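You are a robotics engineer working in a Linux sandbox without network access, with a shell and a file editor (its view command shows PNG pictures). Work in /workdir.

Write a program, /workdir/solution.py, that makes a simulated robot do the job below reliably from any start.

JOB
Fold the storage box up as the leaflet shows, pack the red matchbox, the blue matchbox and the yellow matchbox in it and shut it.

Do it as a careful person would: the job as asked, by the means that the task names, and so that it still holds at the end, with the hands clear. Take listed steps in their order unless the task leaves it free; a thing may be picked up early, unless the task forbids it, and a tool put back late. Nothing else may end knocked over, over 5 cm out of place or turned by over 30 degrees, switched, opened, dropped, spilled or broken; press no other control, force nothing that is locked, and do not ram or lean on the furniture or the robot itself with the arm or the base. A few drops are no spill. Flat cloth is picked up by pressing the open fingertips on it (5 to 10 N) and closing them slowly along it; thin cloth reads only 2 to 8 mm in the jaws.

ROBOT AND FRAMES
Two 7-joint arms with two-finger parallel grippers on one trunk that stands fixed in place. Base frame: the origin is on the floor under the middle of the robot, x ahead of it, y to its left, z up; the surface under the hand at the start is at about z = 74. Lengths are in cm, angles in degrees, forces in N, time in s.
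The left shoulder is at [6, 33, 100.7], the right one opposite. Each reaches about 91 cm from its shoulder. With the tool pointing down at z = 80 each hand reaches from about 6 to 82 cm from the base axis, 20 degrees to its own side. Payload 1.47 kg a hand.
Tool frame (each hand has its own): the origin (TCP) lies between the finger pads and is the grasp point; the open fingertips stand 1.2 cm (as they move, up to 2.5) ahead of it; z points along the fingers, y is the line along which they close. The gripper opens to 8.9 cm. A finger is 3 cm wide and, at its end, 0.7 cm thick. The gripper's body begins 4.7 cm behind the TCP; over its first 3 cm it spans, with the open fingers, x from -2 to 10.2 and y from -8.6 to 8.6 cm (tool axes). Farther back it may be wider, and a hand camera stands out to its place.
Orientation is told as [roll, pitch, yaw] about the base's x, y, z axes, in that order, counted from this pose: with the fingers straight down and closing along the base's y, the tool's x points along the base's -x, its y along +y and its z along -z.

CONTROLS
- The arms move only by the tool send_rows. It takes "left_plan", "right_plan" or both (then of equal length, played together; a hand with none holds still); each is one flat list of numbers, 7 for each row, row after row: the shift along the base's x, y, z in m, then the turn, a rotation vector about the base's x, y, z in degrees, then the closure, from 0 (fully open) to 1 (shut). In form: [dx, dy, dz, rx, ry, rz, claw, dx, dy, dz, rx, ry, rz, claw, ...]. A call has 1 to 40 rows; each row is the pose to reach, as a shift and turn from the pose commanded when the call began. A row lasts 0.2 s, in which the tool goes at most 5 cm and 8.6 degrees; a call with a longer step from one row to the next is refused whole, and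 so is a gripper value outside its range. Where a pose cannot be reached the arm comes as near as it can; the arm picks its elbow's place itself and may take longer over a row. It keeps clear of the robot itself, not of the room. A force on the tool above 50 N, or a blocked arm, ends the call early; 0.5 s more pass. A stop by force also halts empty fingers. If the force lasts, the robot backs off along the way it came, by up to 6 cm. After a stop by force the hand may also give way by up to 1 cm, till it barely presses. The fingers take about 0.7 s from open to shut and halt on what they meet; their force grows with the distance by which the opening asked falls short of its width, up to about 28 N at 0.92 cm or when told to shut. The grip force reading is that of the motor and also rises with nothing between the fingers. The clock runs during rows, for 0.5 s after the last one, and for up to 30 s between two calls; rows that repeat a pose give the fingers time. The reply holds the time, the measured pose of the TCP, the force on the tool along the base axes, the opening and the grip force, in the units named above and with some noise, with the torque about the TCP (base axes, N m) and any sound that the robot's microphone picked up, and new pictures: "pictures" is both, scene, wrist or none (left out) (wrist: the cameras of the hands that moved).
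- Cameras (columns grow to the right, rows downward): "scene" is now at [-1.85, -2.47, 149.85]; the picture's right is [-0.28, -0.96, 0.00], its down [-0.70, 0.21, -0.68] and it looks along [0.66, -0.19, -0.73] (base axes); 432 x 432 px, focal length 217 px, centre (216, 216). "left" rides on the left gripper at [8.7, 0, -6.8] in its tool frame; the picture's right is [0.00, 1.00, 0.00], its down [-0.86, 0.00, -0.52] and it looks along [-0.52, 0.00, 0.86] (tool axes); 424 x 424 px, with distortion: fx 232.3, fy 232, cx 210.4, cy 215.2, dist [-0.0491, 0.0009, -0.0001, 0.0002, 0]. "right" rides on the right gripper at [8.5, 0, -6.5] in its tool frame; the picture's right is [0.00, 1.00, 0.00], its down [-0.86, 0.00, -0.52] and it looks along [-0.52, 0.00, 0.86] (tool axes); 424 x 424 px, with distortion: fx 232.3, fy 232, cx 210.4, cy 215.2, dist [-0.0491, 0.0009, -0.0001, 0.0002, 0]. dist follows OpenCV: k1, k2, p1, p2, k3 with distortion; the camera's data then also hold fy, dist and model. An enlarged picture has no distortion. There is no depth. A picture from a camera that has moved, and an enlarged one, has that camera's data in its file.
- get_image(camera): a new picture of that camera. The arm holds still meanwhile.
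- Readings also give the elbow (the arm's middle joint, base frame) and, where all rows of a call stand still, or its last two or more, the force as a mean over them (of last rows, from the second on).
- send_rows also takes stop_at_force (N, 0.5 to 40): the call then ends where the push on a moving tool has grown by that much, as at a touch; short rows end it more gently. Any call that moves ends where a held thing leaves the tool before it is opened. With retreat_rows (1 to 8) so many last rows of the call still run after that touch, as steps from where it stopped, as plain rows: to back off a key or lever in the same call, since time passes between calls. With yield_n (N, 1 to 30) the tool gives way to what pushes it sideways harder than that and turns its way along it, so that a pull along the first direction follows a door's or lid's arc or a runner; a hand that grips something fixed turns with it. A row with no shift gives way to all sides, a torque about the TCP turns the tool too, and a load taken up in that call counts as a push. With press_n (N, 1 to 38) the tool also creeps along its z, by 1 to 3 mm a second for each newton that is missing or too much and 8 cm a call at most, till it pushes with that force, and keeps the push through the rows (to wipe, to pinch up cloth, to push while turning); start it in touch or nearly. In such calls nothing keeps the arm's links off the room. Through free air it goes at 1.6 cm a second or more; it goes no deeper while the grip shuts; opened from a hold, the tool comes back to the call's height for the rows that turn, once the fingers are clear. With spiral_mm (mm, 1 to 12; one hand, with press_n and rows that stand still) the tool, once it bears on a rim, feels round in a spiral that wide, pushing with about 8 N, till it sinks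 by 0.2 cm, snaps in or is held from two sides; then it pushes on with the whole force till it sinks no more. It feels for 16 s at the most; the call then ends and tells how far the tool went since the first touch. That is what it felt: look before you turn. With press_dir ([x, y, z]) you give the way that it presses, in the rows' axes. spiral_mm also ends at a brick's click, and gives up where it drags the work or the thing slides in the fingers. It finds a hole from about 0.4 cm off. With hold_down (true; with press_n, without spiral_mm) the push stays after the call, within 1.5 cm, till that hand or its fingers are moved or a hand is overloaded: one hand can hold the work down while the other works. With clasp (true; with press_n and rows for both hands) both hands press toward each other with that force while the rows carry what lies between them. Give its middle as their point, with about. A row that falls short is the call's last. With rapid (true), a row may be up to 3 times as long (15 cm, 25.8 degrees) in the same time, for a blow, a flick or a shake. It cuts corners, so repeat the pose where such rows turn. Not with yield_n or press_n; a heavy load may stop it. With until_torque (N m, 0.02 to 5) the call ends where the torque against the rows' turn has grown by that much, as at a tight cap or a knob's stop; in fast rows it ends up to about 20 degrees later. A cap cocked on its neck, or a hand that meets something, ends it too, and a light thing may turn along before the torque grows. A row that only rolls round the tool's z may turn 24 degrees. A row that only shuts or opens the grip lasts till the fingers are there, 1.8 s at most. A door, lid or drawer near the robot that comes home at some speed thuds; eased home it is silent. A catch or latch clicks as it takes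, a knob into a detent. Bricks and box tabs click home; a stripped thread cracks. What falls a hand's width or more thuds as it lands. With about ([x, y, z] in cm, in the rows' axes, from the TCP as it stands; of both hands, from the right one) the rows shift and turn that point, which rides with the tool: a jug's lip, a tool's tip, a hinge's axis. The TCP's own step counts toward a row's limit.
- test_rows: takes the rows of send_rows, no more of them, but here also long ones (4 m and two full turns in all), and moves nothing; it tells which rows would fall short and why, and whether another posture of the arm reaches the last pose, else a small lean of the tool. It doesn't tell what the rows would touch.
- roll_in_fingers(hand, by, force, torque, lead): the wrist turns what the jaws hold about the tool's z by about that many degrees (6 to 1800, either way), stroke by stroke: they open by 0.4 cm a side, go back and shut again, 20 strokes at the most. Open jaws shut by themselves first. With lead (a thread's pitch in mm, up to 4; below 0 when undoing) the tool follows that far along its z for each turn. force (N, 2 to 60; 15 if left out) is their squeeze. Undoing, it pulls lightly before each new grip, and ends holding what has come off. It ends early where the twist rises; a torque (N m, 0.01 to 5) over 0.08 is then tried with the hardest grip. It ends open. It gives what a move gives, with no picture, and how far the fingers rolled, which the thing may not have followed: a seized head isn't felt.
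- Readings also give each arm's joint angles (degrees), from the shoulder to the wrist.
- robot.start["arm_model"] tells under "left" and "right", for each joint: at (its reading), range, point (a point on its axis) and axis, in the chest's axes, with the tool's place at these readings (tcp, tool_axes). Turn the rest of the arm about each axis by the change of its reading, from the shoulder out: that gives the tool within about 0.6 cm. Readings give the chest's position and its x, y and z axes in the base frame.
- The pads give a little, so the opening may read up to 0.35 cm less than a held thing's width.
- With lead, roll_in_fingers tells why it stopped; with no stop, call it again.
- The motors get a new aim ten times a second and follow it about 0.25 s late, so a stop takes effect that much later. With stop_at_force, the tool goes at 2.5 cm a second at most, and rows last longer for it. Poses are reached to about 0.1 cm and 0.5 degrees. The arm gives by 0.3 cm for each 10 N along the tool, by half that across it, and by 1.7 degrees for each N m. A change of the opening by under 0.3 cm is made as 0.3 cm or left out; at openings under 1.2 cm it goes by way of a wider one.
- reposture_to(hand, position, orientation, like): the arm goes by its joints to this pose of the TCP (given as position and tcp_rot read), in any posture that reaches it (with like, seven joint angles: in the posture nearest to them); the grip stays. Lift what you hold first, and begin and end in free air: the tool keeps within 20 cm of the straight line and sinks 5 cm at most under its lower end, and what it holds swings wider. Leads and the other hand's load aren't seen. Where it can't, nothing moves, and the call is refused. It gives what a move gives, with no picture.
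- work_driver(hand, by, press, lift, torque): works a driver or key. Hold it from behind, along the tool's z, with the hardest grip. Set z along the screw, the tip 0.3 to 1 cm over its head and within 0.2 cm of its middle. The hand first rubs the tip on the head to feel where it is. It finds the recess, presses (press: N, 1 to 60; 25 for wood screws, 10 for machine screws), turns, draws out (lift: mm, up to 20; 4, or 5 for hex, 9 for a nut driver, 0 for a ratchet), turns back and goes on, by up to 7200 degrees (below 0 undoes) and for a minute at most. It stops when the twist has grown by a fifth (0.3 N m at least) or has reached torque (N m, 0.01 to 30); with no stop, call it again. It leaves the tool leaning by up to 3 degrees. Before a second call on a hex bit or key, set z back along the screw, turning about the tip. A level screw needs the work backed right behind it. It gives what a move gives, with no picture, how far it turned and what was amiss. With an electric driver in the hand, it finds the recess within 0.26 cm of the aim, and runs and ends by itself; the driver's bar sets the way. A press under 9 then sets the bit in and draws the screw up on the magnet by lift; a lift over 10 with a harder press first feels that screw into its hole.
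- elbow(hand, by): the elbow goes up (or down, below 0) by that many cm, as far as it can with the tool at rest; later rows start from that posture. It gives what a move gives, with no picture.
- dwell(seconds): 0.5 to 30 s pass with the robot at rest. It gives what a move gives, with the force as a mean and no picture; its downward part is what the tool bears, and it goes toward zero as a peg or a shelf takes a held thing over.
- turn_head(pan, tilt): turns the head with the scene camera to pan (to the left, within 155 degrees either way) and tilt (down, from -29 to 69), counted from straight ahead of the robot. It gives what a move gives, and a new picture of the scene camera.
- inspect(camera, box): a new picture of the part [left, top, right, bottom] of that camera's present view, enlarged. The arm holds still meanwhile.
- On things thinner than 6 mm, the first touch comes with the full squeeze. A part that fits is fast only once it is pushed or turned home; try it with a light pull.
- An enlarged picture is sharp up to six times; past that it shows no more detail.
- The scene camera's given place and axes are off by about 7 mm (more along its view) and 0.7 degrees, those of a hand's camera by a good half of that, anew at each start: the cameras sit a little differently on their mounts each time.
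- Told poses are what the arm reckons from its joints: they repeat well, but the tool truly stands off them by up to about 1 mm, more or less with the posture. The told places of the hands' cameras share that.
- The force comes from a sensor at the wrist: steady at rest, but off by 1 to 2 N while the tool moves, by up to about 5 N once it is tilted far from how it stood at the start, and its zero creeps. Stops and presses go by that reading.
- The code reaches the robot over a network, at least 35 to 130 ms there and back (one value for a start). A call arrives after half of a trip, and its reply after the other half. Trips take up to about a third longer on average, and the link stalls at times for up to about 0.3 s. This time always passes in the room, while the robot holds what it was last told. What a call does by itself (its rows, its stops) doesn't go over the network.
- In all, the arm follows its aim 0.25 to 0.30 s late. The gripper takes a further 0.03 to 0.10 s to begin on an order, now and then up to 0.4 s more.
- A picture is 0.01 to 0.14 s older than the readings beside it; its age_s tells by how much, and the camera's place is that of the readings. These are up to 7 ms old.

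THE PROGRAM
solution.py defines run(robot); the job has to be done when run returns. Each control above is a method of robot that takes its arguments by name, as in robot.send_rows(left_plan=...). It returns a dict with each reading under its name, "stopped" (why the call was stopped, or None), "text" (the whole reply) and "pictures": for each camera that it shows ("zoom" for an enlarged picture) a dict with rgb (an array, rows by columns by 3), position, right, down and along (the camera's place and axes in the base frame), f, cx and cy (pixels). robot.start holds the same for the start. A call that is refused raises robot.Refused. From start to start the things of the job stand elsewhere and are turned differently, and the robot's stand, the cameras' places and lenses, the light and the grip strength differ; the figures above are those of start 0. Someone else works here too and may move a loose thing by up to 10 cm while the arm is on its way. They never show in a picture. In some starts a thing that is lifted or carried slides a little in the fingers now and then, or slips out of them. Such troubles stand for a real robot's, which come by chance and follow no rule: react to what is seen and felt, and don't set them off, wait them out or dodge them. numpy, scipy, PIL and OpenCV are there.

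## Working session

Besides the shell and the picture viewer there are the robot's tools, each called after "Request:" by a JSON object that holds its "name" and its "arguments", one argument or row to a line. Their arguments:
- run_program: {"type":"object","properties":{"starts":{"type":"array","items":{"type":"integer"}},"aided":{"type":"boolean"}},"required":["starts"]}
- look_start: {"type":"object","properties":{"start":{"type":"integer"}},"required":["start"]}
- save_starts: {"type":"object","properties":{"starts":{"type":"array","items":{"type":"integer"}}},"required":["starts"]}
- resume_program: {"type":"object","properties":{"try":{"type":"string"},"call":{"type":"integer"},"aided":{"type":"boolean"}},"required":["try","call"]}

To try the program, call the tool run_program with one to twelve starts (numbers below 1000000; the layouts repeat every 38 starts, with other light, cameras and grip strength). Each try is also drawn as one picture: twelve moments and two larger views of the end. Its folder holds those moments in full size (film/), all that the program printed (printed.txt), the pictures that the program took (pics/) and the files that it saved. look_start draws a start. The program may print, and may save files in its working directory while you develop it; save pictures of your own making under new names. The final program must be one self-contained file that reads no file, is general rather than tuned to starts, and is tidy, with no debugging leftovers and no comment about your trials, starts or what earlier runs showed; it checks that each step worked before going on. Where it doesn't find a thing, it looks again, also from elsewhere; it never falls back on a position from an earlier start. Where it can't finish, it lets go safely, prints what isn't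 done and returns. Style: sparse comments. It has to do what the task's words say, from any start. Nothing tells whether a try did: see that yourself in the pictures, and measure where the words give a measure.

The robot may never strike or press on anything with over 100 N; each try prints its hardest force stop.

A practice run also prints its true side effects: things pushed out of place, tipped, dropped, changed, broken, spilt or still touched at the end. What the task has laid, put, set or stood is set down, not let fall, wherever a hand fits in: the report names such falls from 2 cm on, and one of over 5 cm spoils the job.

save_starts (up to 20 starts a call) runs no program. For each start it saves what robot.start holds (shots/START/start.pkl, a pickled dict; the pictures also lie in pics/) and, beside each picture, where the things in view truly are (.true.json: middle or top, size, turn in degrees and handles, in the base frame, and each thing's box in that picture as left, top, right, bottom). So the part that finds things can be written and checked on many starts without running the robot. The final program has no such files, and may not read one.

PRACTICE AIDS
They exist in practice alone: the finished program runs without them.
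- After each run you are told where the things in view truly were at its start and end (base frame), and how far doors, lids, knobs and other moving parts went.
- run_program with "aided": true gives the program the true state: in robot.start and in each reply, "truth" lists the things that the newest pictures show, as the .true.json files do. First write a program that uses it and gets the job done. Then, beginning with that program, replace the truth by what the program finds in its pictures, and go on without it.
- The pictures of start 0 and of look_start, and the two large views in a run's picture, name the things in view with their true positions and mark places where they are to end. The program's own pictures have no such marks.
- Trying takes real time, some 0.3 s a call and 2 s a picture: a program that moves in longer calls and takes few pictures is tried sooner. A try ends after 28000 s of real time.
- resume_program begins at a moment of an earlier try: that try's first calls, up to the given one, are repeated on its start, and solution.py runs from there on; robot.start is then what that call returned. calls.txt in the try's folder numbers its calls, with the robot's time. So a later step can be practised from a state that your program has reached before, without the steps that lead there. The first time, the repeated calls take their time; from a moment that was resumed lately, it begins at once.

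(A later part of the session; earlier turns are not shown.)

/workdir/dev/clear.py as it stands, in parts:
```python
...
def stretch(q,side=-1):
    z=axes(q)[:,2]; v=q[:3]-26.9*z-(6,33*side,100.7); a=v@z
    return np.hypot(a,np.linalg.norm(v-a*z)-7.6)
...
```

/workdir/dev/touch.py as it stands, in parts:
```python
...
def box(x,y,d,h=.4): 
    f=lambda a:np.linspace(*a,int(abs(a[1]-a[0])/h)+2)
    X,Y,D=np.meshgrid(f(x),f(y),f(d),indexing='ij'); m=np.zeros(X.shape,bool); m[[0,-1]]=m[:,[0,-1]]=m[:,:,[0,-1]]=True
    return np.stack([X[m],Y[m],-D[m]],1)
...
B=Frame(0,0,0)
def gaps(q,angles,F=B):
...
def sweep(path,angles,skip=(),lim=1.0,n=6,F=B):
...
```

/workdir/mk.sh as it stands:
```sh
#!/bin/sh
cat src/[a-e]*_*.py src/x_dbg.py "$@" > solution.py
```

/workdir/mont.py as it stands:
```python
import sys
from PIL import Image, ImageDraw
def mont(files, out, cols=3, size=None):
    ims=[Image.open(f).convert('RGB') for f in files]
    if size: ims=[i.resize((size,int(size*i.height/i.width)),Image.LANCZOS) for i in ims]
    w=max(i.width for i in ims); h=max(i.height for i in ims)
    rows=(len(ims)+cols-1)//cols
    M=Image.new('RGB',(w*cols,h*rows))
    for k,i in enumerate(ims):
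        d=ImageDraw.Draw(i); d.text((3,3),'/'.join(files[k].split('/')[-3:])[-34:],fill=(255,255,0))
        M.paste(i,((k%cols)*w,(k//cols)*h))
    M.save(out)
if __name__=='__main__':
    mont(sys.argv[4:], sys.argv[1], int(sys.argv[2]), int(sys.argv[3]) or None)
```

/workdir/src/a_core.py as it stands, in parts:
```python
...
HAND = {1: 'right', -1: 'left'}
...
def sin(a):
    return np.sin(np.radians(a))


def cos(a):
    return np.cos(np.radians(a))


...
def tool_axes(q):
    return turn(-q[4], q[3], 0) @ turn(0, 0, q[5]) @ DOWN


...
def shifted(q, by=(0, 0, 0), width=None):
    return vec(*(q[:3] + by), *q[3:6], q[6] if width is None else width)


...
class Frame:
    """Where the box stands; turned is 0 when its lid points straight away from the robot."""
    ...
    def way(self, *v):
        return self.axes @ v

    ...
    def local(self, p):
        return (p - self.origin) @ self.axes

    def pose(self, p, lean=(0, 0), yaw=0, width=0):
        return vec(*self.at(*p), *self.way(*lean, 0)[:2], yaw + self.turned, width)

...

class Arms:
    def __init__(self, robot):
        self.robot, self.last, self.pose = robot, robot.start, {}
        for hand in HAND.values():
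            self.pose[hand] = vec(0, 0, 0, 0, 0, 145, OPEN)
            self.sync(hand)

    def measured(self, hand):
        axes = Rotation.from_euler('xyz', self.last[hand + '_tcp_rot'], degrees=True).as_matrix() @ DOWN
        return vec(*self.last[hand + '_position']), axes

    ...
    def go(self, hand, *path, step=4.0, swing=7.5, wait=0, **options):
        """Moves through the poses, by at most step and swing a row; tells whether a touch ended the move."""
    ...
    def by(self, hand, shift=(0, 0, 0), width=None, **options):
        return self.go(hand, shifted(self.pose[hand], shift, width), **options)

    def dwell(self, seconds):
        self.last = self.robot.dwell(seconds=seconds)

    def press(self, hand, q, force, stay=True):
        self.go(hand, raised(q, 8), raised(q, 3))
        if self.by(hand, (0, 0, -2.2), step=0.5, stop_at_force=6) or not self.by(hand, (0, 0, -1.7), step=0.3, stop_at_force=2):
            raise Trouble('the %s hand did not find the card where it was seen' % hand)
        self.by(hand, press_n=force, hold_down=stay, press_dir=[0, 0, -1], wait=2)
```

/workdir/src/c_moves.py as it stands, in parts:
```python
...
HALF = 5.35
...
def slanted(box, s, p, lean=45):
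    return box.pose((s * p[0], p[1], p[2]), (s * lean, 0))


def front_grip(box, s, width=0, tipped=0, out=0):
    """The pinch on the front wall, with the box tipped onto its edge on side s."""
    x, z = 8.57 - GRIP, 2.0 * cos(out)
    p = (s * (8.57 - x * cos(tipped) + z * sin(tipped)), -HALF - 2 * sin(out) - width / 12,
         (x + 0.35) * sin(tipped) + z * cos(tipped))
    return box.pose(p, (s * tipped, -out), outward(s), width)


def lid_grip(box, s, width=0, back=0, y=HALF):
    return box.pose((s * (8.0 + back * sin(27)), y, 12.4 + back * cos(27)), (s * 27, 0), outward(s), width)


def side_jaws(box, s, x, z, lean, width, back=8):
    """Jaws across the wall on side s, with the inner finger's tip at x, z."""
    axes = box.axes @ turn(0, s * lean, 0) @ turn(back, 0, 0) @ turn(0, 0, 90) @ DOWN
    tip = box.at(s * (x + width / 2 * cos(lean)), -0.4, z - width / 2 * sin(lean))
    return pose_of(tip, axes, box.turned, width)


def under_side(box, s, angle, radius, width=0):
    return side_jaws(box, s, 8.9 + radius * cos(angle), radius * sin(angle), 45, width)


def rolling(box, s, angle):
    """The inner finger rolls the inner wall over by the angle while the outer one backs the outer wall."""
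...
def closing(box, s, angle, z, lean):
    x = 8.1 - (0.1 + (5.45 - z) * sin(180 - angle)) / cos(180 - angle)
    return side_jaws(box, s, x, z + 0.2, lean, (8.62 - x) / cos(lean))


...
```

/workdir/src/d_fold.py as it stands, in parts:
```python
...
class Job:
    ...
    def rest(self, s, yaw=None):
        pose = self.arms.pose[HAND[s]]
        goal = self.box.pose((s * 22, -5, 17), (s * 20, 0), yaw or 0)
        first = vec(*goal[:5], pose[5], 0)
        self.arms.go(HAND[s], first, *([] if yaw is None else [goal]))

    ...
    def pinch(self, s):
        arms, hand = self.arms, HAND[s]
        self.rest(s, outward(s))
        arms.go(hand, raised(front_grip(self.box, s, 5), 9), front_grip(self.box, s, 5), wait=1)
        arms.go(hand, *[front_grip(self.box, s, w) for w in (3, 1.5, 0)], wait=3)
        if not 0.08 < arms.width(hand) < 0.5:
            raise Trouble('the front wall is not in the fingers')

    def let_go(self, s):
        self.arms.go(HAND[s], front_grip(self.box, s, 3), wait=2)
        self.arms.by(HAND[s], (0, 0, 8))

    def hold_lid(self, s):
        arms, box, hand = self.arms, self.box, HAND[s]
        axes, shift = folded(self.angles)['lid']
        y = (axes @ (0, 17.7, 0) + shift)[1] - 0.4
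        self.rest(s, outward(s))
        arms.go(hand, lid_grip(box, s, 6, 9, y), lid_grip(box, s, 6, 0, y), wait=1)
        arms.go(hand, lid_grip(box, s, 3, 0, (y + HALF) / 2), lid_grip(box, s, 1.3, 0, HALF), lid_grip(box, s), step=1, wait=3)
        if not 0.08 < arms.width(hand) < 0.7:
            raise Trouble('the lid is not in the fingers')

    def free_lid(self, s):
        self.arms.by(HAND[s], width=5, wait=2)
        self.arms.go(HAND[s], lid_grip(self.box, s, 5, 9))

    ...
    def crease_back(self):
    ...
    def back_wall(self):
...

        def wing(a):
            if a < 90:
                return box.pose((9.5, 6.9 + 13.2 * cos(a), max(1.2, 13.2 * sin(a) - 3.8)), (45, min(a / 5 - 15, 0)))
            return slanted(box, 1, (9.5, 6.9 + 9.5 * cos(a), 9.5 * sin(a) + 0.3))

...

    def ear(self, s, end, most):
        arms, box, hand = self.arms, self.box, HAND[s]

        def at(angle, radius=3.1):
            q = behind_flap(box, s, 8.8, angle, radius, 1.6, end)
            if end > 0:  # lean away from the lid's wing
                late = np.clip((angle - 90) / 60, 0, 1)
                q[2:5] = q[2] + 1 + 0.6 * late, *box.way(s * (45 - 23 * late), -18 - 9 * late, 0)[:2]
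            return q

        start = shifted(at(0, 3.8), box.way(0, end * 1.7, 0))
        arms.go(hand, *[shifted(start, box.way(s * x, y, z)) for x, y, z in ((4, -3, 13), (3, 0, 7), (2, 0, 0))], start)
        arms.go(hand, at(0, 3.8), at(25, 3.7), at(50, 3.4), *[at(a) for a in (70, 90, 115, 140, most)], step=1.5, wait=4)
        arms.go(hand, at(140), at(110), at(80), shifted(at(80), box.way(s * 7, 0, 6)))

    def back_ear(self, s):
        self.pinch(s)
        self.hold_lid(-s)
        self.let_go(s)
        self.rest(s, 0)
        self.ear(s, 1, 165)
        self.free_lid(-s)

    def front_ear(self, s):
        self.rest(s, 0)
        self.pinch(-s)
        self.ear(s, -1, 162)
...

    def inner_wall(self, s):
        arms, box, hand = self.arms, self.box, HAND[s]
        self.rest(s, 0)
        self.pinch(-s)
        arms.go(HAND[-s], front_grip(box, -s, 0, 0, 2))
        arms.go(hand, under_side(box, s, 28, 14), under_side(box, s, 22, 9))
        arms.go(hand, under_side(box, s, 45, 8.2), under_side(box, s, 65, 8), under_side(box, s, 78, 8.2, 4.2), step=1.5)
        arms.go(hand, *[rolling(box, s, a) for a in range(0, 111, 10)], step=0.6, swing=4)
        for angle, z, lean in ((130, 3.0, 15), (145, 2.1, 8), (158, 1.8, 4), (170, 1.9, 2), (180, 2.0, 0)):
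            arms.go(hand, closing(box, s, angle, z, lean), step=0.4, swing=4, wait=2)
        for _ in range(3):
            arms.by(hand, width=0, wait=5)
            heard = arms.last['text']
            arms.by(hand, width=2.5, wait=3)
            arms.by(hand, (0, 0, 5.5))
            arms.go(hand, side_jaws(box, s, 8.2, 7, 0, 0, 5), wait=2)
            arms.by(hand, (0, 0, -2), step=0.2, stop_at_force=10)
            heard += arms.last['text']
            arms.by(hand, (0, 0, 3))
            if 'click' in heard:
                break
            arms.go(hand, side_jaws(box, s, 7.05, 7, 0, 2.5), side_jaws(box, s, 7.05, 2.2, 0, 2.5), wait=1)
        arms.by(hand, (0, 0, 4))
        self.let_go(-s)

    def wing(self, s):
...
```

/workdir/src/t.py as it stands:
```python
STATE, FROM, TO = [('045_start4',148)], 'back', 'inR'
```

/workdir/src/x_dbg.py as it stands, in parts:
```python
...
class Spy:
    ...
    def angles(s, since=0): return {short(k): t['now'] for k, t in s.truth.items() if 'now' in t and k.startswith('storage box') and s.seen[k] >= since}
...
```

```bash
cd /workdir && cat > tmp/t1.py <<'EOF'
import sys; sys.path.insert(0,'dev')
from touch import *
import clear
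def wall(a,X,lx,ly,yaw,r=4.5):
    q=B.pose((X,5.5+r*cos(a),r*sin(a)+.1),(lx,ly),yaw)
    n=B.way(0,-sin(a),cos(a))   # inner normal of wall
    A=tool_axes(q); c=[A@(x,y,0) for x in(-1.55,1.55) for y in(-.59,.59)]
    return shifted(q,-max(c,key=lambda v:v@n))
W=Frame(53.9,-26,5)
res=[]
for X in (5.5,7.5):
 for lx in (30,38,45):
  for ly in (0,10):
   for yaw in (0,20,40,60):
    g={}; st=0
    for a in (85,95,110,130,150):
        q=wall(a,X,lx,ly,yaw)
        st=max(st,stretch(W.pose(B.local(q[:3]),(lx,ly),yaw)))
        for k,v in gaps(q,{'front':85,'back':a,'right wing':8}).items():
            if k[0] in('plate','rib') and k[1] in('back','right back ear','lid') : continue
            if v<g.get(k,(9,))[0]: g[k]=(v,a)
    k=min(g,key=g.get); res.append((round(float(g[k][0]),1),X,lx,ly,yaw,k,g[k][1],round(float(st),1)))
for r in sorted(res)[::-1][:12]: print(r)
print([r for r in res if r[1:5]==(5.5,45,0,0)])
EOF
time python3 tmp/t1.py
```

```text
(-1.2, 7.5, 45, 10, 0, ('cam', 'right wing'), 85, 57.4)
(-1.9, 5.5, 45, 0, 40, ('body', 'right wing'), 95, 52.4)
(-2.0, 7.5, 38, 10, 0, ('cam', 'right wing'), 85, 56.5)
(-2.0, 5.5, 45, 10, 60, ('body', 'right wing'), 110, 56.3)
(-2.1, 7.5, 45, 0, 20, ('body', 'right wing'), 85, 53.4)
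(-2.1, 7.5, 38, 10, 20, ('body', 'right wing'), 85, 56.7)
(-2.1, 7.5, 30, 0, 0, ('body', 'right wing'), 85, 51.3)
(-2.1, 5.5, 45, 0, 60, ('body', 'right wing'), 110, 52.0)
(-2.1, 5.5, 45, 0, 0, ('cam', 'right wing'), 110, 52.7)
(-2.2, 7.5, 45, 10, 60, ('body', 'right wing'), 85, 57.0)
(-2.2, 7.5, 45, 10, 40, ('body', 'right wing'), 85, 57.4)
(-2.2, 7.5, 45, 10, 20, ('body', 'right wing'), 85, 57.6)
[(-2.1, 5.5, 45, 0, 0, ('cam', 'right wing'), 110, 52.7)]
real	0m2.831s
user	0m2.856s
sys	0m0.065s
```

```bash
cd /workdir && python3 - <<'EOF'
p='src/d_fold.py'; s=open(p).read()
a=s.index("        def wing(a):\n            if a < 90"); b=s.index("    def ear(")
s=s[:a]+'''        def lift(a):
            return box.pose((9.5, 6.9 + 13.2 * cos(a), max(1.2, 13.2 * sin(a) - 3.8)), (45, min(a / 3 - 20, 0)))

        def push(a):
            radius = np.interp(a, (100, 125), (9.5, 4.5))
            return box.corner((8.1, HALF + radius * cos(a) + 0.1 * sin(a), 0.1 + radius * sin(a) - 0.1 * cos(a)),
                              (49, np.interp(a, (75, 115), (12, 0))), (0, -sin(a), cos(a)))

        self.crease_back()
        self.rest(1, 0)
        arms.go('right', *[box.pose(p, (45, -11)) for p in ((17, 17.5, 7), (14.8, 18, 1.2), (10.5, 18.3, 1.2))], step=3)
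        arms.go('right', lift(30), lift(45), lift(60), push(75), push(88), push(100), step=2, wait=5)
        arms.go('right', push(88), push(75), lift(60), lift(45), step=3)
        arms.go('left', box.pose((-8, 0, 7), (-25, -5), 270))
        arms.press('left', box.pose((-17, 0, 0.2), (-8, 0), 270, 7.5), 20)
        arms.go('right', lift(60), *[push(a) for a in (75, 88, 100, 112, 125, 137)], step=2)
        arms.go('right', push(144), push(151), step=0.3, stop_at_force=15)
        arms.dwell(12)
        arms.go('right', *[push(a) for a in (137, 125, 112, 100, 88, 78)], shifted(push(78), box.way(9, 0, 2)), step=2)
        arms.by('left', (0, 0, 8))

'''+s[b:]
open(p,'w').write(s)
p='src/a_core.py'; s=open(p).read()
s=s.replace('''

class Arms:''','''
    def corner(self, p, lean, way):
        """The pose that puts at p the corner of the shut fingers that leads along the way."""
        q = self.pose(p, lean)
        axes = tool_axes(q)
        return shifted(q, -axes @ (np.sign(self.way(*way) @ axes) * (1.55, 0.59, 0)))


class Arms:''')
open(p,'w').write(s)
EOF
./mk.sh src/y_aid.py src/t.py
cat > tmp/t1.py <<'EOF'
import sys; sys.path.insert(0,'dev')
from touch import *
def P(box):
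    def lift(a):
        return box.pose((9.5, 6.9 + 13.2 * cos(a), max(1.2, 13.2 * sin(a) - 3.8)), (45, min(a / 3 - 20, 0)))
    def push(a):
        radius = np.interp(a, (100, 125), (9.5, 4.5))
        return box.corner((8.1, HALF + radius * cos(a) + 0.1 * sin(a), 0.1 + radius * sin(a) - 0.1 * cos(a)), (49, np.interp(a, (75, 115), (12, 0))), (0, -sin(a), cos(a)))
    return [(lift(a),a) for a in (30,45,60)]+[(push(a),a) for a in (75,88,100,112,125,137,144,151)]+[(push(78),88), (shifted(push(78), box.way(9, 0, 2)),88)]
L=P(B)
for i in range(len(L)-1):
    if i!=10: print(L[i][1],L[i+1][1],sweep([p for p,a in L[i:i+2]],[{'front':85,'back':a} for p,a in L[i:i+2]],lim=.8))
print([round(stretch(p),1) for p,a in P(Frame(54.5,-26,5))])
h=B.pose((-17, 0, 0.2), (-8, 0), 270, 7.5)
print(sweep([h,h],[{'front':85,'back':45},{'front':85,'back':150}],n=15,lim=1.5))
h=B.pose((-6, 0, 0.6), (-25, -5), 270)
print(sweep([h,h],[{'front':85,'back':45},{'front':85,'back':102,'lid':5}],n=15,lim=1.5))
EOF
python3 tmp/t1.py
```

```text
30 45 link/right wing -0.8@0.0 | rib/right wing -0.7@0.0 | plate/right wing 0.4@1.0
45 60 link/right wing -0.7@0.6 | rib/right wing -0.6@0.2 | plate/right wing 0.3@0.8
60 75 plate/right wing -2.3@1.0 | link/right wing -1.3@1.0 | plate/lid 0.2@1.0 | rib/right wing 0.5@0.0 | body/right wing 0.8@1.0
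75 88 plate/right wing -2.3@0.6 | link/right wing -1.4@0.2 | plate/lid -0.5@1.0 | rib/right wing 0.7@0.0 | body/right wing 0.7@0.2 | rib/lid 0.8@0.4
88 100 plate/right wing -1.7@0.0 | plate/lid -0.5@0.0 | link/right wing 0.5@0.0
100 112 plate/right wing -0.9@1.0 | plate/lid -0.5@0.0 | cam/right wing 0.5@1.0 | link/right wing 0.7@0.0 | rib/right wing 0.8@1.0
112 125 plate/right wing -0.9@0.0 | plate/back -0.4@1.0 | cam/right wing -0.2@1.0 | plate/lid -0.1@0.0 | plate/right back ear -0.0@1.0 | rib/right back ear 0.7@1.0 | rib/right wing 0.8@0.0
125 137 plate/back -0.4@0.0 | cam/right wing -0.2@0.0 | plate/right back ear -0.0@0.0 | plate/lid 0.5@0.0 | rib/right back ear 0.6@1.0 | plate/right wing 0.7@0.0
137 144 plate/back -0.4@0.4 | plate/right back ear -0.0@0.0 | cam/right wing 0.4@0.0 | rib/right back ear 0.5@1.0 | plate/lid 0.7@0.0
144 151 plate/back -0.4@0.0 | plate/right back ear 0.2@0.0 | rib/right back ear 0.5@1.0 | plate/lid 0.7@0.0
88 88 
[np.float64(60.7), np.float64(60.7), np.float64(60.3), np.float64(61.6), np.float64(57.9), np.float64(54.6), np.float64(52.2), np.float64(51.9), np.float64(51.3), np.float64(51.0), np.float64(50.8), np.float64(60.8), np.float64(65.1)]
plate/left inner -1.1@0.0 | plate/table -0.0@0.0 | small/left wing 0.5@0.7 | rib/left inner 0.8@0.0 | plate/left top 1.0@0.0 | rib/table 1.0@0.0 | plate/left outer 1.4@0.0
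body2/left wing -2.2@0.9 | body/left wing -2.1@0.9 | plate/floor -1.9@0.0 | small/lid -1.7@1.0 | link/left wing -1.1@0.9 | body2/lid -0.8@1.0 | small/left wing -0.7@1.0 | link/lid -0.6@1.0 | body/lid -0.6@1.0 | small/tuck -0.4@1.0 | plate/table -0.1@0.0 | link/left front ear -0.1@0.0 | link/front 0.3@0.0 | body/left front ear 0.3@0.0 | link/left back ear 0.5@1.0 | link/back 0.8@1.0 | rib/floor 0.8@0.0 | plate/left outer 0.9@0.0 | rib/table 1.0@0.0 | body/front 1.0@0.0 | body/left back ear 1.1@0.9 | body2/tuck 1.3@1.0
```

```bash
cd /workdir && python3 - <<'EOF'
p='src/d_fold.py'; s=open(p).read()
s=s.replace("push(75), push(88), push(100), step=2, wait=5)","push(75), push(87), step=2, wait=10)")
s=s.replace("push(88), push(75), lift(60), lift(45), step=3)","push(75), lift(60), lift(38), step=3)")
s=s.replace("arms.go('right', lift(60), *[push","arms.go('right', lift(45), lift(60), *[push")
s=s.replace("(137, 125, 112, 100, 88, 78)], shifted(push(78), box.way(9, 0, 2)), step=2)","(137, 125, 112, 100, 88, 80)], slanted(box, 1, (14.5, 9, 10)), step=2)")
s=s.replace("(8.1, HALF + radius","(8.25, HALF + radius").replace("(-8, 0), 270, 7.5), 20)","(-10, 0), 270, 7.5), 20)")
# inner wall: hold lid
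s=s.replace('''        self.rest(s, 0)
        self.pinch(-s)
        arms.go(HAND[-s], front_grip(box, -s, 0, 0, 2))
        arms.go(hand, under_side(box, s, 28, 14)''','''        self.pinch(s)
        self.hold_lid(-s)
        self.let_go(s)
        self.rest(s, 0)
        arms.go(hand, under_side(box, s, 28, 14)''')
s=s.replace('''        arms.by(hand, (0, 0, 4))
        self.let_go(-s)
''','''        arms.by(hand, (0, 0, 4))
        self.free_lid(-s)
''')
s=s.replace("for _ in range(3):\n            arms.by(hand, width=0, wait=5)","for _ in range(1):\n            arms.by(hand, width=0, wait=5)")
s=s.replace("""            if 'click' in heard:
                break
            arms.go(hand, side_jaws(box, s, 7.05, 7, 0, 2.5), side_jaws(box, s, 7.05, 2.2, 0, 2.5), wait=1)
""","")
open(p,'w').write(s)
EOF
./mk.sh src/y_aid.py src/t.py
cat > tmp/t1.py <<'EOF'
import sys; sys.path.insert(0,'dev')
from touch import *
s=1; box=B
base={'front':86,'back':90,'right front ear':88,'right back ear':88,'left front ear':88,'left back ear':88,'right wing':10,'left outer':47}
def A(o,t=0): return {**base,'right outer':o,'right top':min(t/2,90),'right inner':t-min(t/2,90)}
L=[(box.pose((22,-5,17),(20,0),0),A(47)),(under_side(box,s,28,14),A(47)),(under_side(box,s,22,9),A(47)),(under_side(box,s,45,8.2),A(47)),(under_side(box,s,65,8),A(65)),(under_side(box,s,78,8.2,4.2),A(78))]
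L+=[(rolling(box,s,a),A(90,a)) for a in range(0,111,10)]
L+=[(closing(box,s,*p),A(90,p[0])) for p in ((130, 3.0, 15), (145, 2.1, 8), (158, 1.8, 4), (170, 1.9, 2), (180, 2.0, 0))]
skip=[(a,'right '+b) for a in('plate','rib') for b in('outer','inner','top')]
print(sweep([p for p,a in L],[a for p,a in L],skip=skip,lim=1))
EOF
python3 tmp/t1.py
```

```text
plate/right front ear -1.5@20.0 | plate/right back ear -0.8@22.0 | rib/right front ear 0.6@22.0 | rib/right back ear 0.6@22.0 | small/right wing 0.9@18.0
```

Request:
{"name": "resume_program", "arguments": {
  "try": "045_start4",
  "call": 148,
  "aided": true
}}

```text
start 4: the program ran to its end; ended at 733 s after 220 calls; force stops 0; side effects: none; picture: runs/051_start4/film.png
truly, at the start (base frame, cm): storage box middle [63.0, -24.2, 74.1], turned -58.0 degrees; red matchbox middle [78.1, -0.3, 74.8], turned 7.0 degrees; storage box inside top [63.3, -24.0, 74.2], turned -58.0 degrees; blue matchbox middle [66.3, -48.7, 74.8], turned 126.0 degrees; yellow matchbox middle [83.6, -7.4, 75.0], turned -58.0 degrees; storage box right front ear middle [61.9, -37.4, 74.1], turned to -0.0 degrees (shut 90.0, open 0.0); storage box front wall middle [56.2, -28.5, 74.1], turned to 0.0 degrees (shut 90.0, open 0.0); short paste brush middle [69.4, 1.5, 83.6], turned -90.0 degrees; yellow little drawer middle [61.0, 10.5, 79.2], turned 0.0 degrees; storage box right outer wall middle [68.9, -33.8, 74.1], turned to -0.0 degrees (shut 90.0, open 0.0); storage box left front ear middle [50.6, -19.3, 74.1], turned to -0.0 degrees (shut 90.0, open 0.0); storage box right wall top middle [70.5, -36.3, 74.1], turned to -0.0 degrees (shut 90.0, open 0.0); storage box left inner wall middle [53.9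, -9.7, 74.1], turned to 0.0 degrees (shut 90.0, open 0.0); storage box right inner wall middle [72.0, -38.7, 74.1], turned to 0.0 degrees (shut 90.0, open 0.0); storage box left wall top middle [55.4, -12.1, 74.1], turned to 0.0 degrees (shut 90.0, open 0.0); glue pot middle [68.5, 1.5, 77.3], turned -90.0 degrees
truly, at the end (base frame, cm): storage box middle [53.7, -26.3, 74.1], turned -82.0 degrees; red matchbox middle [49.8, -63.1, 74.8], turned 0.0 degrees; storage box inside top [54.1, -26.3, 74.2], turned -82.0 degrees; blue matchbox middle [66.0, -63.0, 74.8], turned 180.0 degrees; yellow matchbox middle [58.0, -62.9, 74.8], turned 0.0 degrees; storage box right inner wall middle [55.1, -37.0, 81.2], turned to 1.5 degrees (shut 90.0, open 0.0); storage box right lid wing middle [60.2, -35.3, 84.9], turned to -0.6 degrees (shut 90.0, open 0.0); storage box left lid wing middle [57.6, -16.0, 84.9], turned to 0.2 degrees (shut 90.0, open 0.0); storage box right wall top middle [55.3, -38.1, 78.5], turned to 59.9 degrees (shut 90.0, open 0.0); storage box left wall top middle [52.5, -18.0, 79.5], turned to 88.5 degrees (shut 90.0, open 0.0); storage box right outer wall middle [55.0, -36.5, 76.2], turned to 51.3 degrees (shut 90.0, open 0.0); storage box right front ear middle [51.8, -35.1, 76.6], turned to 87.4 degrees (shut 90.0, open 0.0); storage box left front ear middle [49.5, -18.5, 76.6], turned to 89.5 degrees (shut 90.0, open 0.0); storage box left outer wall middle [52.5, -17.8, 76.8], turned to 89.5 degrees (shut 90.0, open 0.0); storage box left inner wall middle [52.6, -18.3, 76.9], turned to 90.7 degrees (shut 90.0, open 0.0); storage box right back ear middle [57.8, -34.3, 76.6], turned to 87.8 degrees (shut 90.0, open 0.0)
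truly, parts that move: storage box right front ear turns from 90 (shut) to 0 (open) degrees: -0 at the start, -0 to 163 on the way, 87.4 at the end; storage box front wall turns from 90 (shut) to 0 (open) degrees: 0 at the start, 0 to 90.5 on the way, 90.1 at the end; storage box right outer wall turns from 90 (shut) to 0 (open) degrees: -0 at the start, -0 to 90.4 on the way, 51.3 at the end; storage box left front ear turns from 90 (shut) to 0 (open) degrees: -0 at the start, -0 to 163.6 on the way, 89.5 at the end; storage box right wall top turns from 90 (shut) to 0 (open) degrees: -0 at the start, -8.1 to 104.4 on the way, 59.9 at the end; storage box left inner wall turns from 90 (shut) to 0 (open) degrees: 0 at the start, 0 to 106.1 on the way, 90.7 at the end; storage box right inner wall turns from 90 (shut) to 0 (open) degrees: 0 at the start, -9.4 to 9.4 on the way, 1.5 at the end; storage box left wall top turns from 90 (shut) to 0 (open) degrees: 0 at the start, -0.4 to 103.5 on the way, 88.5 at the end
# 148 back t259
  look [54.5, -25.9] 8.0 tilt0 BW=85 FW=85 L=1 LBE=-1 LLW=-1 RLW=11
# 187 beL t349
  look [54.2, -26.0] 8.0 tilt0 BW=85 FW=86 L=1 LBE=86 LLW=-1 RLW=6
# 208 beR t395
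  look [54.0, -26.1] 8.0 tilt0 BW=85 FW=86 L=1 LBE=86 RBE=85 RLW=6
# 229 feL t443
  look [54.0, -26.1] 8.0 tilt0 BW=83 FW=86 L=1 LBE=86 LFE=87 RBE=85 RLW=6
# 245 feR t479
  look [54.0, -26.1] 8.0 tilt0 BW=82 FW=86 L=1 LBE=86 LFE=87 RBE=85 RFE=86 RLW=6
# 261 outR t513
  look [54.0, -26.1] 8.0 tilt0 BW=80 FW=86 L=1 LBE=86 LFE=86 LOW=1 LWT=1 RFE=86 RIW=1 RLW=6
# 280 outL t545
  look [54.0, -26.2] 8.0 tilt0 BW=79 FW=86 LBE=86 LFE=87 LIW=1 LOW=46 LWT=1 RFE=86 RIW=1 RLW=6
# 299 inL t587
    322 inL l heard: click, click
  look [53.7, -26.2] 8.0 tilt0 BW=88 FW=87 L=1 LBE=89 LFE=89 LIW=91 LOW=90 LWT=88 RFE=86 RIW=1 RLW=6
# 332 inR t660
  look [53.7, -26.3] 8.0 tilt0 BW=91 FW=90 LBE=90 LFE=90 LIW=91 LOW=90 LWT=88 RFE=87 RIW=2 RWT=60
# 368 end t733
```

```bash
cd /workdir && awk '$1>=167 && $1<=180 || $1>=310 && $1<=326 || $1>=342 && $1<=360' runs/051_start4/trace.txt | cut -c1-170 | grep -v "22.*17\. *\] F.*w0.00  $"
```

```text
167 back t303 r tip[10.5 18.4  1.3] F[1.8 0.6 0.2] w0.00 x=54.2 yaw=5 
168 back t308 r tip[7.7 7.5 9.8] F[0.4 1.2 0. ] w0.00 BW=90 RLW=12 L=5 x=54.6 yaw=8 
169 back t310 r tip[ 9.5 17.3  4.3] F[ 0.5  0.6 -0.1] w0.00 BW=45 L=1 
170 back t311 l tip[-8.2 -0.1  5.6] F[ 0.1  0.1 -0.4] w0.00 BW=41 RLW=11 x=54.4 y=-25.9 
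171 back t313 l tip[-17.   -0.    3.2] F[ 0.   0.3 -0.2] w7.51  
172 back t314 l tip[-16.9   0.    1. ] F[ 0.2  0.3 -0.1] w7.51  
173 back t316 l tip[-16.9  -0.    0.5] F[0.1 0.1 0.5] w7.51 LOW=-0 yaw=7 stopped in row 4 (left hand): touch
174 back t318 l tip[-16.9   0.1   0.4] F[-4.7 -4.  18.5] w7.75  
175 back t321 r tip[8.  3.6 3.8] F[ 0.7 -1.5  5.9] w0.00 BW=140 LBE=-2 RBE=-2 yaw=8 
176 back t322 r tip[8.  3.5 3.6] F[ 1.1  6.3 15.5] w0.00 BW=141 RBE=-4 
178 back t338 r tip[14.5  9.  10. ] F[ 0.2  0.3 -0.3] w0.00 BW=144 RBE=-0 
179 back t339 l tip[-17.   -0.1   6.8] F[-0.1  0.  -0.6] w7.48  ng left the tool; the commanded pose is now the measured one
180 back t340 l tip[-16.9   0.2   8.3] F[ 0.1  0.2 -0.2] w7.48  
310 inL t623 l tip[-17.3  -0.3   3.4] F[0.5 0.5 0.1] w0.00  
311 inL t625 l tip[-12.1  -0.4   6.5] F[-0.2  0.3  0.1] w4.23 LIW=2 LFE=88 LWT=3 LOW=79 LBE=89 
312 inL t629 l tip[-7.5 -0.4  4.3] F[0.5 0.1 1.3] w2.96 LIW=8 LFE=90 LWT=96 LOW=90 LBE=90 yaw=9 
313 inL t631 l tip[-6.8 -0.4  2.8] F[-1.  -0.2  2.4] w3.64 LIW=24 LWT=104 
314 inL t633 l tip[-7.1 -0.4  2.1] F[0.9 0.6 0.2] w3.13 LIW=39 yaw=8 
315 inL t634 l tip[-7.5 -0.4  2. ] F[ 0.4  0.4 -0.3] w2.16 LIW=53 
316 inL t636 l tip[-8.  -0.4  2.1] F[ 0.4  0.9 -0.3] w1.68 LIW=64 LWT=100 
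317 inL t637 l tip[-8.3 -0.4  2.1] F[-0.9  0.   0. ] w0.65 LIW=106 LWT=74 BW=87 L=2 x=53.6 
318 inL t639 l tip[-8.3 -0.4  2.1] F[-0.6  0.3 -0.1] w0.65  
319 inL t641 l tip[-8.3 -0.4  2.1] F[ 0.   0.2 -0.1] w2.52 LIW=98 LWT=82 
320 inL t642 l tip[-8.3 -0.4  7.7] F[0.1 0.4 0. ] w2.52  
321 inL t644 l tip[-8.2 -0.4  7. ] F[-0.   0.4 -0.2] w0.00  
322 inL t646 l tip[-8.1 -0.4  5.7] F[-1.4 -0.7  8.5] w0.00 LIW=91 LWT=88 heard: click, click
323 inL t648 l tip[-8.2 -0.4  7.9] F[0.1 0.2 0. ] w0.00  
324 inL t649 l tip[-8.3 -0.4 12. ] F[-0.   0.4  0.8] w0.00  
325 inL t651 r tip[ 7.9  5.4 12.4] F[ 0.6 -0.2 -0.6] w5.00 RLW=6 
326 inL t652 r tip[12.   5.4 20.5] F[ 0.4  0.1 -0.6] w5.00  
342 inR t689 r tip[17.2 -0.3  3.4] F[ 0.7 -0.2 -0.2] w0.00  
343 inR t691 r tip[12.4 -0.5  6.6] F[ 5.3 -0.9 -0.7] w4.20 RFE=89 ROW=77 RBE=89 RWT=-8 RIW=-9 RLW=-1 L=7 LLW=3 x=52.9 y=-25.8 yaw=5 tilt=7 
344 inR t695 r tip[ 7.7 -0.3  4.6] F[3.2 0.6 4.6] w3.25 RFE=90 BW=91 ROW=90 RBE=90 RWT=36 RIW=9 L=-1 LLW=2 x=53.7 y=-26.0 yaw=7 tilt=0 
345 inR t698 r tip[ 7.  -0.3  3.1] F[ 2.4 -1.5  6.1] w4.05 RWT=78 RIW=8 yaw=6 
346 inR t699 r tip[ 7.3 -0.3  2.6] F[ 2.5 -2.2  9.6] w3.43 RWT=104 RIW=6 
347 inR t700 r tip[ 7.5 -0.2  2.6] F[-0.5 -2.2 10.2] w3.37  
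348 inR t702 r tip[ 7.8 -0.2  2.5] F[-2.2 -0.4  8.1] w3.40 x=53.5 y=-26.2 
349 inR t703 r tip[ 8.  -0.2  2.7] F[ 0.3 -0.6  2.7] w3.40 RWT=93 RIW=3 yaw=7 ng left the tool; the commanded pose is now the measured one
350 inR t704 r tip[ 8.1 -0.2  2.6] F[-3.3 -1.9 10. ] w3.43 ROW=89 RWT=101 RIW=5 
351 inR t710 r tip[ 8.2 -0.2  2.6] F[-2.3 -0.2  9.9] w3.43  
352 inR t713 r tip[ 8.2 -0.2  2.7] F[0.5 0.1 2.3] w3.43 ROW=88 RWT=91 RIW=3 ng left the tool; the commanded pose is now the measured one
353 inR t714 r tip[ 8.3 -0.2  2.6] F[-0.5  1.1  7.2] w3.43 RWT=98 
354 inR t715 r tip[ 8.3 -0.6  7.6] F[ 0.1 -0.4 -0.2] w3.37 RFE=88 ROW=66 RBE=88 RWT=60 RIW=1 ng left the tool; the commanded pose is now the measured one
355 inR t716 r tip[ 8.3 -0.4  7.8] F[ 0.2 -0.  -0.2] w3.37 ROW=63 LLW=0 
356 inR t717 r tip[ 8.2 -0.3  7. ] F[0.4 0.1 0.1] w3.37 RWT=72 RIW=3 yaw=8 
357 inR t720 r tip[ 8.3 -0.4  5.5] F[ 0.2 -1.1  2.4] w3.37 ROW=55 RWT=104 RIW=6 stopped in row 10 (right hand): touch
358 inR t721 r tip[ 8.2 -0.4  8.4] F[ 0.2  0.1 -0.1] w3.37 ROW=58 RWT=66 RIW=2 y=-26.4 
359 inR t722 r tip[ 8.1 -0.3 12.4] F[ 0.2 -0.3 -0.3] w3.37 ROW=51 RWT=60 x=53.7 
360 inR t724 l tip[-7.9  5.2 12.4] F[0.1 0.3 0. ] w5.00  
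```

```bash
cd /workdir && python3 - <<'EOF'
p='src/d_fold.py'; s=open(p).read()
s=s.replace("push(144), push(151), step=0.3, stop_at_force=15)","push(146), push(158), step=0.3, stop_at_force=10)")
s=s.replace("(-10, 0), 270, 7.5), 20)","(-10, 0), 270, 6.6), 20)")
s=s.replace("def hold_lid(self, s):","def hold_lid(self, s, at=HALF):")
s=s.replace("lid_grip(box, s, 3, 0, (y + HALF) / 2), lid_grip(box, s, 1.3, 0, HALF), lid_grip(box, s), step=1, wait=3)","lid_grip(box, s, 3, 0, (y + at) / 2), lid_grip(box, s, 1.3, 0, at), lid_grip(box, s, 0, 0, at), step=1, wait=3)")
s=s.replace('''    def inner_wall(self, s):
        arms, box, hand = self.arms, self.box, HAND[s]
        self.pinch(s)
        self.hold_lid(-s)
        self.let_go(s)
        self.rest(s, 0)
''','''    def inner_wall(self, s):
        arms, box, hand = self.arms, self.box, HAND[s]
        first = self.angles.get(HAND[-s] + ' outer', 0) < 75
        if first:  # the back wall has to be kept upright till one side is locked
            self.pinch(s)
            self.hold_lid(-s, HALF + 0.4)
            self.let_go(s)
        else:
            self.pinch(-s)
        self.rest(s, 0)
''')
s=s.replace('''        arms.by(hand, (0, 0, 4))
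        self.free_lid(-s)
''','''        arms.by(hand, (0, 0, 4))
        (self.free_lid if first else self.let_go)(-s)
''')
s=s.replace('''        self.ear(s, 1, 165)
        self.free_lid(-s)
''','''        self.ear(s, 1, 165)
        if s > 0:  # lifting the lid bends this wing into the side wall's way
            self.arms.go('right', *[slanted(self.box, 1, (x, y, 11.5)) for x, y in ((15, 2), (11, 2), (11, 5.4))], step=1.5, wait=5)
            self.arms.go('right', *[slanted(self.box, 1, (x, 2, 11.5)) for x in (11, 15)])
        self.free_lid(-s)
''')
open(p,'w').write(s)
EOF
cat > src/t.py <<'EOF'
STATE, FROM, TO = [('045_start4',148)], 'back', 'shut'
EOF
./mk.sh src/y_aid.py src/t.py
```

```text
(no output)
```

Request:
{"name": "resume_program", "arguments": {
  "try": "045_start4",
  "call": 148,
  "aided": true
}}

```text
start 4: the program ran to its end; ended at 968 s after 379 calls; force stops 0; side effects: none; picture: runs/052_start4/film.png
truly, at the start (base frame, cm): storage box middle [63.0, -24.2, 74.1], turned -58.0 degrees; red matchbox middle [78.1, -0.3, 74.8], turned 7.0 degrees; storage box inside top [63.3, -24.0, 74.2], turned -58.0 degrees; blue matchbox middle [66.3, -48.7, 74.8], turned 126.0 degrees; yellow matchbox middle [83.6, -7.4, 75.0], turned -58.0 degrees; storage box right front ear middle [61.9, -37.4, 74.1], turned to -0.0 degrees (shut 90.0, open 0.0); storage box front wall middle [56.2, -28.5, 74.1], turned to 0.0 degrees (shut 90.0, open 0.0); short paste brush middle [69.4, 1.5, 83.6], turned -90.0 degrees; yellow little drawer middle [61.0, 10.5, 79.2], turned 0.0 degrees; storage box right outer wall middle [68.9, -33.8, 74.1], turned to -0.0 degrees (shut 90.0, open 0.0); storage box left front ear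 middle [50.6, -19.3, 74.1], turned to -0.0 degrees (shut 90.0, open 0.0); storage box right wall top middle [70.5, -36.3, 74.1], turned to -0.0 degrees (shut 90.0, open 0.0); storage box left inner wall middle [53.9, -9.7, 74.1], turned to 0.0 degrees (shut 90.0, open 0.0); storage box right inner wall middle [72.0, -38.7, 74.1], turned to 0.0 degrees (shut 90.0, open 0.0); storage box left wall top middle [55.4, -12.1, 74.1], turned to 0.0 degrees (shut 90.0, open 0.0); glue pot middle [68.5, 1.5, 77.3], turned -90.0 degrees
truly, at the end (base frame, cm): storage box middle [55.1, -21.1, 74.1], turned -89.0 degrees; red matchbox middle [54.3, -27.2, 75.0], turned 0.0 degrees; storage box inside top [55.5, -21.1, 74.2], turned -89.0 degrees; blue matchbox middle [54.1, -23.2, 75.0], turned 180.0 degrees; yellow matchbox middle [55.7, -34.4, 74.8], turned 9.0 degrees; yellow little drawer middle [61.0, 10.5, 79.2], turned 0.0 degrees; storage box left wall top middle [55.0, -12.8, 79.5], turned to 88.4 degrees (shut 90.0, open 0.0); storage box right wall top middle [55.2, -29.5, 79.5], turned to 94.0 degrees (shut 90.0, open 0.0); storage box right lid wing middle [54.9, -28.8, 78.6], turned to 91.6 degrees (shut 90.0, open 0.0); storage box left lid wing middle [54.7, -13.6, 78.6], turned to 94.9 degrees (shut 90.0, open 0.0); short paste brush middle [69.4, 1.5, 83.6], turned -90.0 degrees; storage box left front ear middle [52.0, -12.8, 76.6], turned to 89.5 degrees (shut 90.0, open 0.0); storage box left outer wall middle [55.0, -12.5, 76.8], turned to 89.5 degrees (shut 90.0, open 0.0); storage box right outer wall middle [55.2, -29.7, 76.8], turned to 89.5 degrees (shut 90.0, open 0.0); storage box left inner wall middle [55.0, -13.0, 76.9], turned to 90.9 degrees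 (shut 90.0, open 0.0); storage box right inner wall middle [55.2, -29.2, 76.8], turned to 85.6 degrees (shut 90.0, open 0.0)
truly, parts that move: storage box right front ear turns from 90 (shut) to 0 (open) degrees: -0 at the start, -0 to 163.9 on the way, 89.5 at the end; storage box front wall turns from 90 (shut) to 0 (open) degrees: 0 at the start, 0 to 90.9 on the way, 89.9 at the end; storage box right outer wall turns from 90 (shut) to 0 (open) degrees: -0 at the start, -0 to 90.4 on the way, 89.5 at the end; storage box left front ear turns from 90 (shut) to 0 (open) degrees: -0 at the start, -0 to 163.6 on the way, 89.5 at the end; storage box right wall top turns from 90 (shut) to 0 (open) degrees: -0 at the start, -0 to 103.6 on the way, 94 at the end; storage box left inner wall turns from 90 (shut) to 0 (open) degrees: 0 at the start, 0 to 106.3 on the way, 90.9 at the end; storage box right inner wall turns from 90 (shut) to 0 (open) degrees: 0 at the start, 0 to 103 on the way, 85.6 at the end; storage box left wall top turns from 90 (shut) to 0 (open) degrees: 0 at the start, -0.4 to 103.2 on the way, 88.4 at the end
# 148 back t259
  look [54.6, -26.0] 9.0 tilt0 BW=82 FW=86 L=1 LBE=-1 RLW=9
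# 187 beL t350
  look [54.5, -25.9] 9.0 tilt0 BW=82 FW=86 L=1 LBE=88 RBE=-1 RLW=6
# 208 beR t398
  look [54.2, -26.0] 9.0 tilt0 BW=82 FW=86 L=1 LBE=88 RBE=86 RLW=-2
# 231 feL t452
  look [54.2, -26.0] 9.0 tilt0 BW=80 FW=86 L=1 LBE=88 LFE=87 RBE=86 RLW=-2
# 247 feR t488
  look [54.2, -26.0] 9.0 tilt0 BW=79 FW=86 L=1 LBE=88 LFE=87 RBE=86 RFE=87 RLW=-1
# 263 outR t521
  look [54.2, -26.1] 9.0 tilt0 BW=77 FW=86 L=1 LBE=87 LFE=86 LOW=1 LWT=1 RFE=87 RIW=1 RLW=-1
# 282 outL t553
  look [54.2, -26.1] 9.0 tilt0 BW=76 FW=86 LBE=88 LFE=87 LIW=1 LOW=47 LWT=1 RFE=87 RIW=1 RLW=-1
# 301 inL t595
    324 inL l heard: click, click
  look [54.3, -26.0] 9.0 tilt0 BW=87 FW=87 L=1 LBE=89 LFE=89 LIW=91 LOW=90 LWT=88 RFE=87 RIW=1
# 334 inR t668
  look [54.3, -26.0] 9.0 tilt0 BW=89 FW=90 L=1 LBE=90 LFE=90 LIW=91 LOW=90 LWT=88 RIW=91 RWT=88
# 362 pack1 t725
  spot red [ 49.8 -63.1   0. ]
  look [54.3, -26.0] 9.0 tilt0 BW=89 FW=90 L=1 LFE=90 LIW=91 LOW=90 LWT=88 RIW=91 RWT=88
# 387 pack2 t754
  spot blue [ 66. -63. 180.]
  look [54.2, -25.6] 8.0 tilt0 BW=89 FW=90 L=1 LFE=90 LIW=91 LOW=90 LWT=88 RIW=91 RWT=88
# 412 pack3 t782
  spot yellow [ 58.  -62.9   0. ]
  spot yellow [ 54.1 -37.6   8. ]
  spot yellow [ 53.8 -37.3   7. ]
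  look [55.1, -21.7] 1.0 tilt0 LFE=90 LIW=91 LOW=90 LWT=88 RIW=86 RLW=2 ROW=90 RWT=94
# 463 flapsR t836
  look [55.1, -21.8] 1.0 tilt0 FW=89 LFE=90 LOW=90 LWT=88 RLW=92 RWT=94 TF=63
# 482 flapL t877
  look [55.0, -21.1] 1.0 tilt0 L=-1 LFE=90 LIW=91 LLW=95 LOW=90 LWT=88 RLW=92 RWT=94 TF=63
# 499 shut t921
  look [55.1, -21.1] 1.0 tilt0 BW=90 FW=90 L=79 LFE=90 LLW=95 LOW=90 LWT=88 RLW=92 RWT=94 TF=98
# 527 end t968
```

```bash
cd /workdir && awk '$1>=350 && $1<=356 || $1>=372 && $1<=381 || $1>=397 && $1<=406|| $1>=421 && $1<=440' runs/052_start4/trace.txt | cut -c1-170 | grep -v "22.*17\. *\] F.*w0.00  $"; python3 mont.py tmp/m.png 4 400 $(ls runs/052_start4/pics/*zoom.png | tail -20 | sed -n '2p;3p;5p;6p;8p;9p;12p;13p;14p;16p;18p;20p')
```

```text
350 inR t710 r tip[ 8.2 -0.4  7. ] F[ 0.1 -0.2 -0.1] w0.00  
351 inR t713 r tip[ 8.2 -0.3  5.8] F[ 0.2 -0.2  1.1] w0.00 FW=90 RWT=88 RIW=91 tilt=0 heard: click, click stopped in row 10 (right hand): touch
352 inR t714 r tip[ 8.3 -0.4  8.7] F[ 0.2 -0.1  0.2] w0.00  
353 inR t714 r tip[ 8.3 -0.3 12.8] F[-0.1 -0.1 -0.2] w0.00 BW=89 
354 inR t716 l tip[-3.8 -5.6  2.1] F[-0.3  0.5 -0.2] w2.99  
355 inR t717 l tip[-3.8 -5.5 10.2] F[-0.   0.4  0.1] w2.99  
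356 inR t719 l tip[-22.   -5.   16.9] F[ 0.2  0.5 -0.1] w0.00  
372 pack1 t734 r tip[ 35.9 -10.3   3.4] F[ 0.2  0.3 -0.4] w3.81  
373 pack1 t736 r tip[19.  -2.1  3.5] F[ 0.  -0.4 -0.4] w3.81  
374 pack1 t737 r tip[14.  -2.1  7.9] F[ 0.4 -0.1 -0.3] w3.81  
375 pack1 t739 r tip[-0.  -1.2  7.8] F[ 0.1  0.1 -0.3] w3.81  
376 pack1 t740 r tip[ 0.  -0.8  4.2] F[ 0.   0.1 -0.4] w3.81  
377 pack1 t741 r tip[ 0.  -0.4  1.8] F[ 0.1 -0.2 -0.5] w3.81  
378 pack1 t743 r tip[-0.  -0.4  1. ] F[ 0.3 -0.2  0. ] w3.81  stopped in row 6 (right hand): touch
379 pack1 t744 r tip[ 0.  -0.4  0.9] F[-0.  -0.1 -0.5] w4.32  
380 pack1 t746 r tip[-0.  -1.4  8.9] F[-0.2 -0.3 -0.5] w4.32  
381 pack1 t747 l tip[-22.   -5.1  16.9] F[ 0.2  0.3 -0.2] w0.00  
397 pack2 t763 r tip[38.3  5.7  3.4] F[ 0.2 -0.3 -0.6] w3.81  
398 pack2 t765 r tip[19.  -2.1  3.5] F[ 0.1  0.1 -0.4] w3.81  
399 pack2 t766 r tip[14.  -2.1  7.9] F[ 0.2 -0.2 -0.3] w3.81  
400 pack2 t768 r tip[-4.6 -1.3  7.8] F[ 0.1 -0.4 -0.3] w3.81  
401 pack2 t769 r tip[-4.5 -0.9  4.2] F[ 0.3 -0.  -0.1] w3.81  
402 pack2 t770 r tip[-4.6 -0.4  1.8] F[ 0.1 -0.  -0.4] w3.81  
403 pack2 t772 r tip[-4.5 -0.4  1.3] F[ 0.4 -0.6  1. ] w3.81  stopped in row 5 (right hand): touch
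404 pack2 t773 r tip[-4.5 -0.5  1.2] F[-0.  -0.1  0. ] w4.32 y=-25.6 yaw=8 
405 pack2 t775 r tip[-4.5 -1.4  9.2] F[ 0.3 -0.   0. ] w4.32  
406 pack2 t776 l tip[-22.   -5.1  16.9] F[ 0.4  0.3 -0.2] w0.00  
421 pack3 t790 r tip[37.4 -1.4  1.1] F[-0.  -0.2 -0.5] w3.81  
422 pack3 t791 r tip[37.4 -1.4  3.4] F[-0.  -0.2 -0.4] w3.81  
423 pack3 t793 r tip[19.  -2.   3.5] F[ 0.2 -0.3 -0.3] w3.81  
424 pack3 t794 r tip[14.  -2.   7.8] F[ 0.4 -0.2 -0.3] w3.81  
425 pack3 t796 r tip[ 6.7 -1.3  7.8] F[ 0.1 -0.  -0.2] w3.25  ng left the tool; the commanded pose is now the measured one
426 pack3 t797 r tip[ 4.6 -1.2  7.8] F[ 0.1  0.1 -0.2] w3.25  
427 pack3 t798 r tip[ 4.5 -1.2 13.8] F[ 0.1 -0.2 -0.1] w5.76  
432 pack3 t802 r tip[11.9 -1.8  6. ] F[ 0.1 -0.1 -0.2] w5.85  
434 pack3 t802 r tip[11.9 -1.7  3.5] F[1.  1.6 3.3] w6.09 RWT=90 RIW=90 x=54.4 y=-26.4 yaw=7 tilt=26 
435 pack3 t804 r tip[11.9 -1.8  1. ] F[-0.6 -1.2  5.1] w6.04 x=55.3 y=-27.6 yaw=3 tilt=71 
436 pack3 t806 r tip[12.  -1.7  1.5] F[ 0.4 -1.8 13.5] w3.72 FW=88 RLW=2 y=-28.7 yaw=7 tilt=72 
437 pack3 t808 r tip[11.8 -1.9  3.1] F[-0.1 -0.2 -0.4] w3.20 L=0 x=55.0 y=-22.1 yaw=1 tilt=13 
438 pack3 t809 r tip[11.8 -1.9  9.1] F[-0.1 -0.1 -0.3] w5.85 y=-21.6 tilt=0 
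439 pack3 t810 r tip[21.9 -5.  17. ] F[ 0.   0.1 -0.6] w0.00  
```

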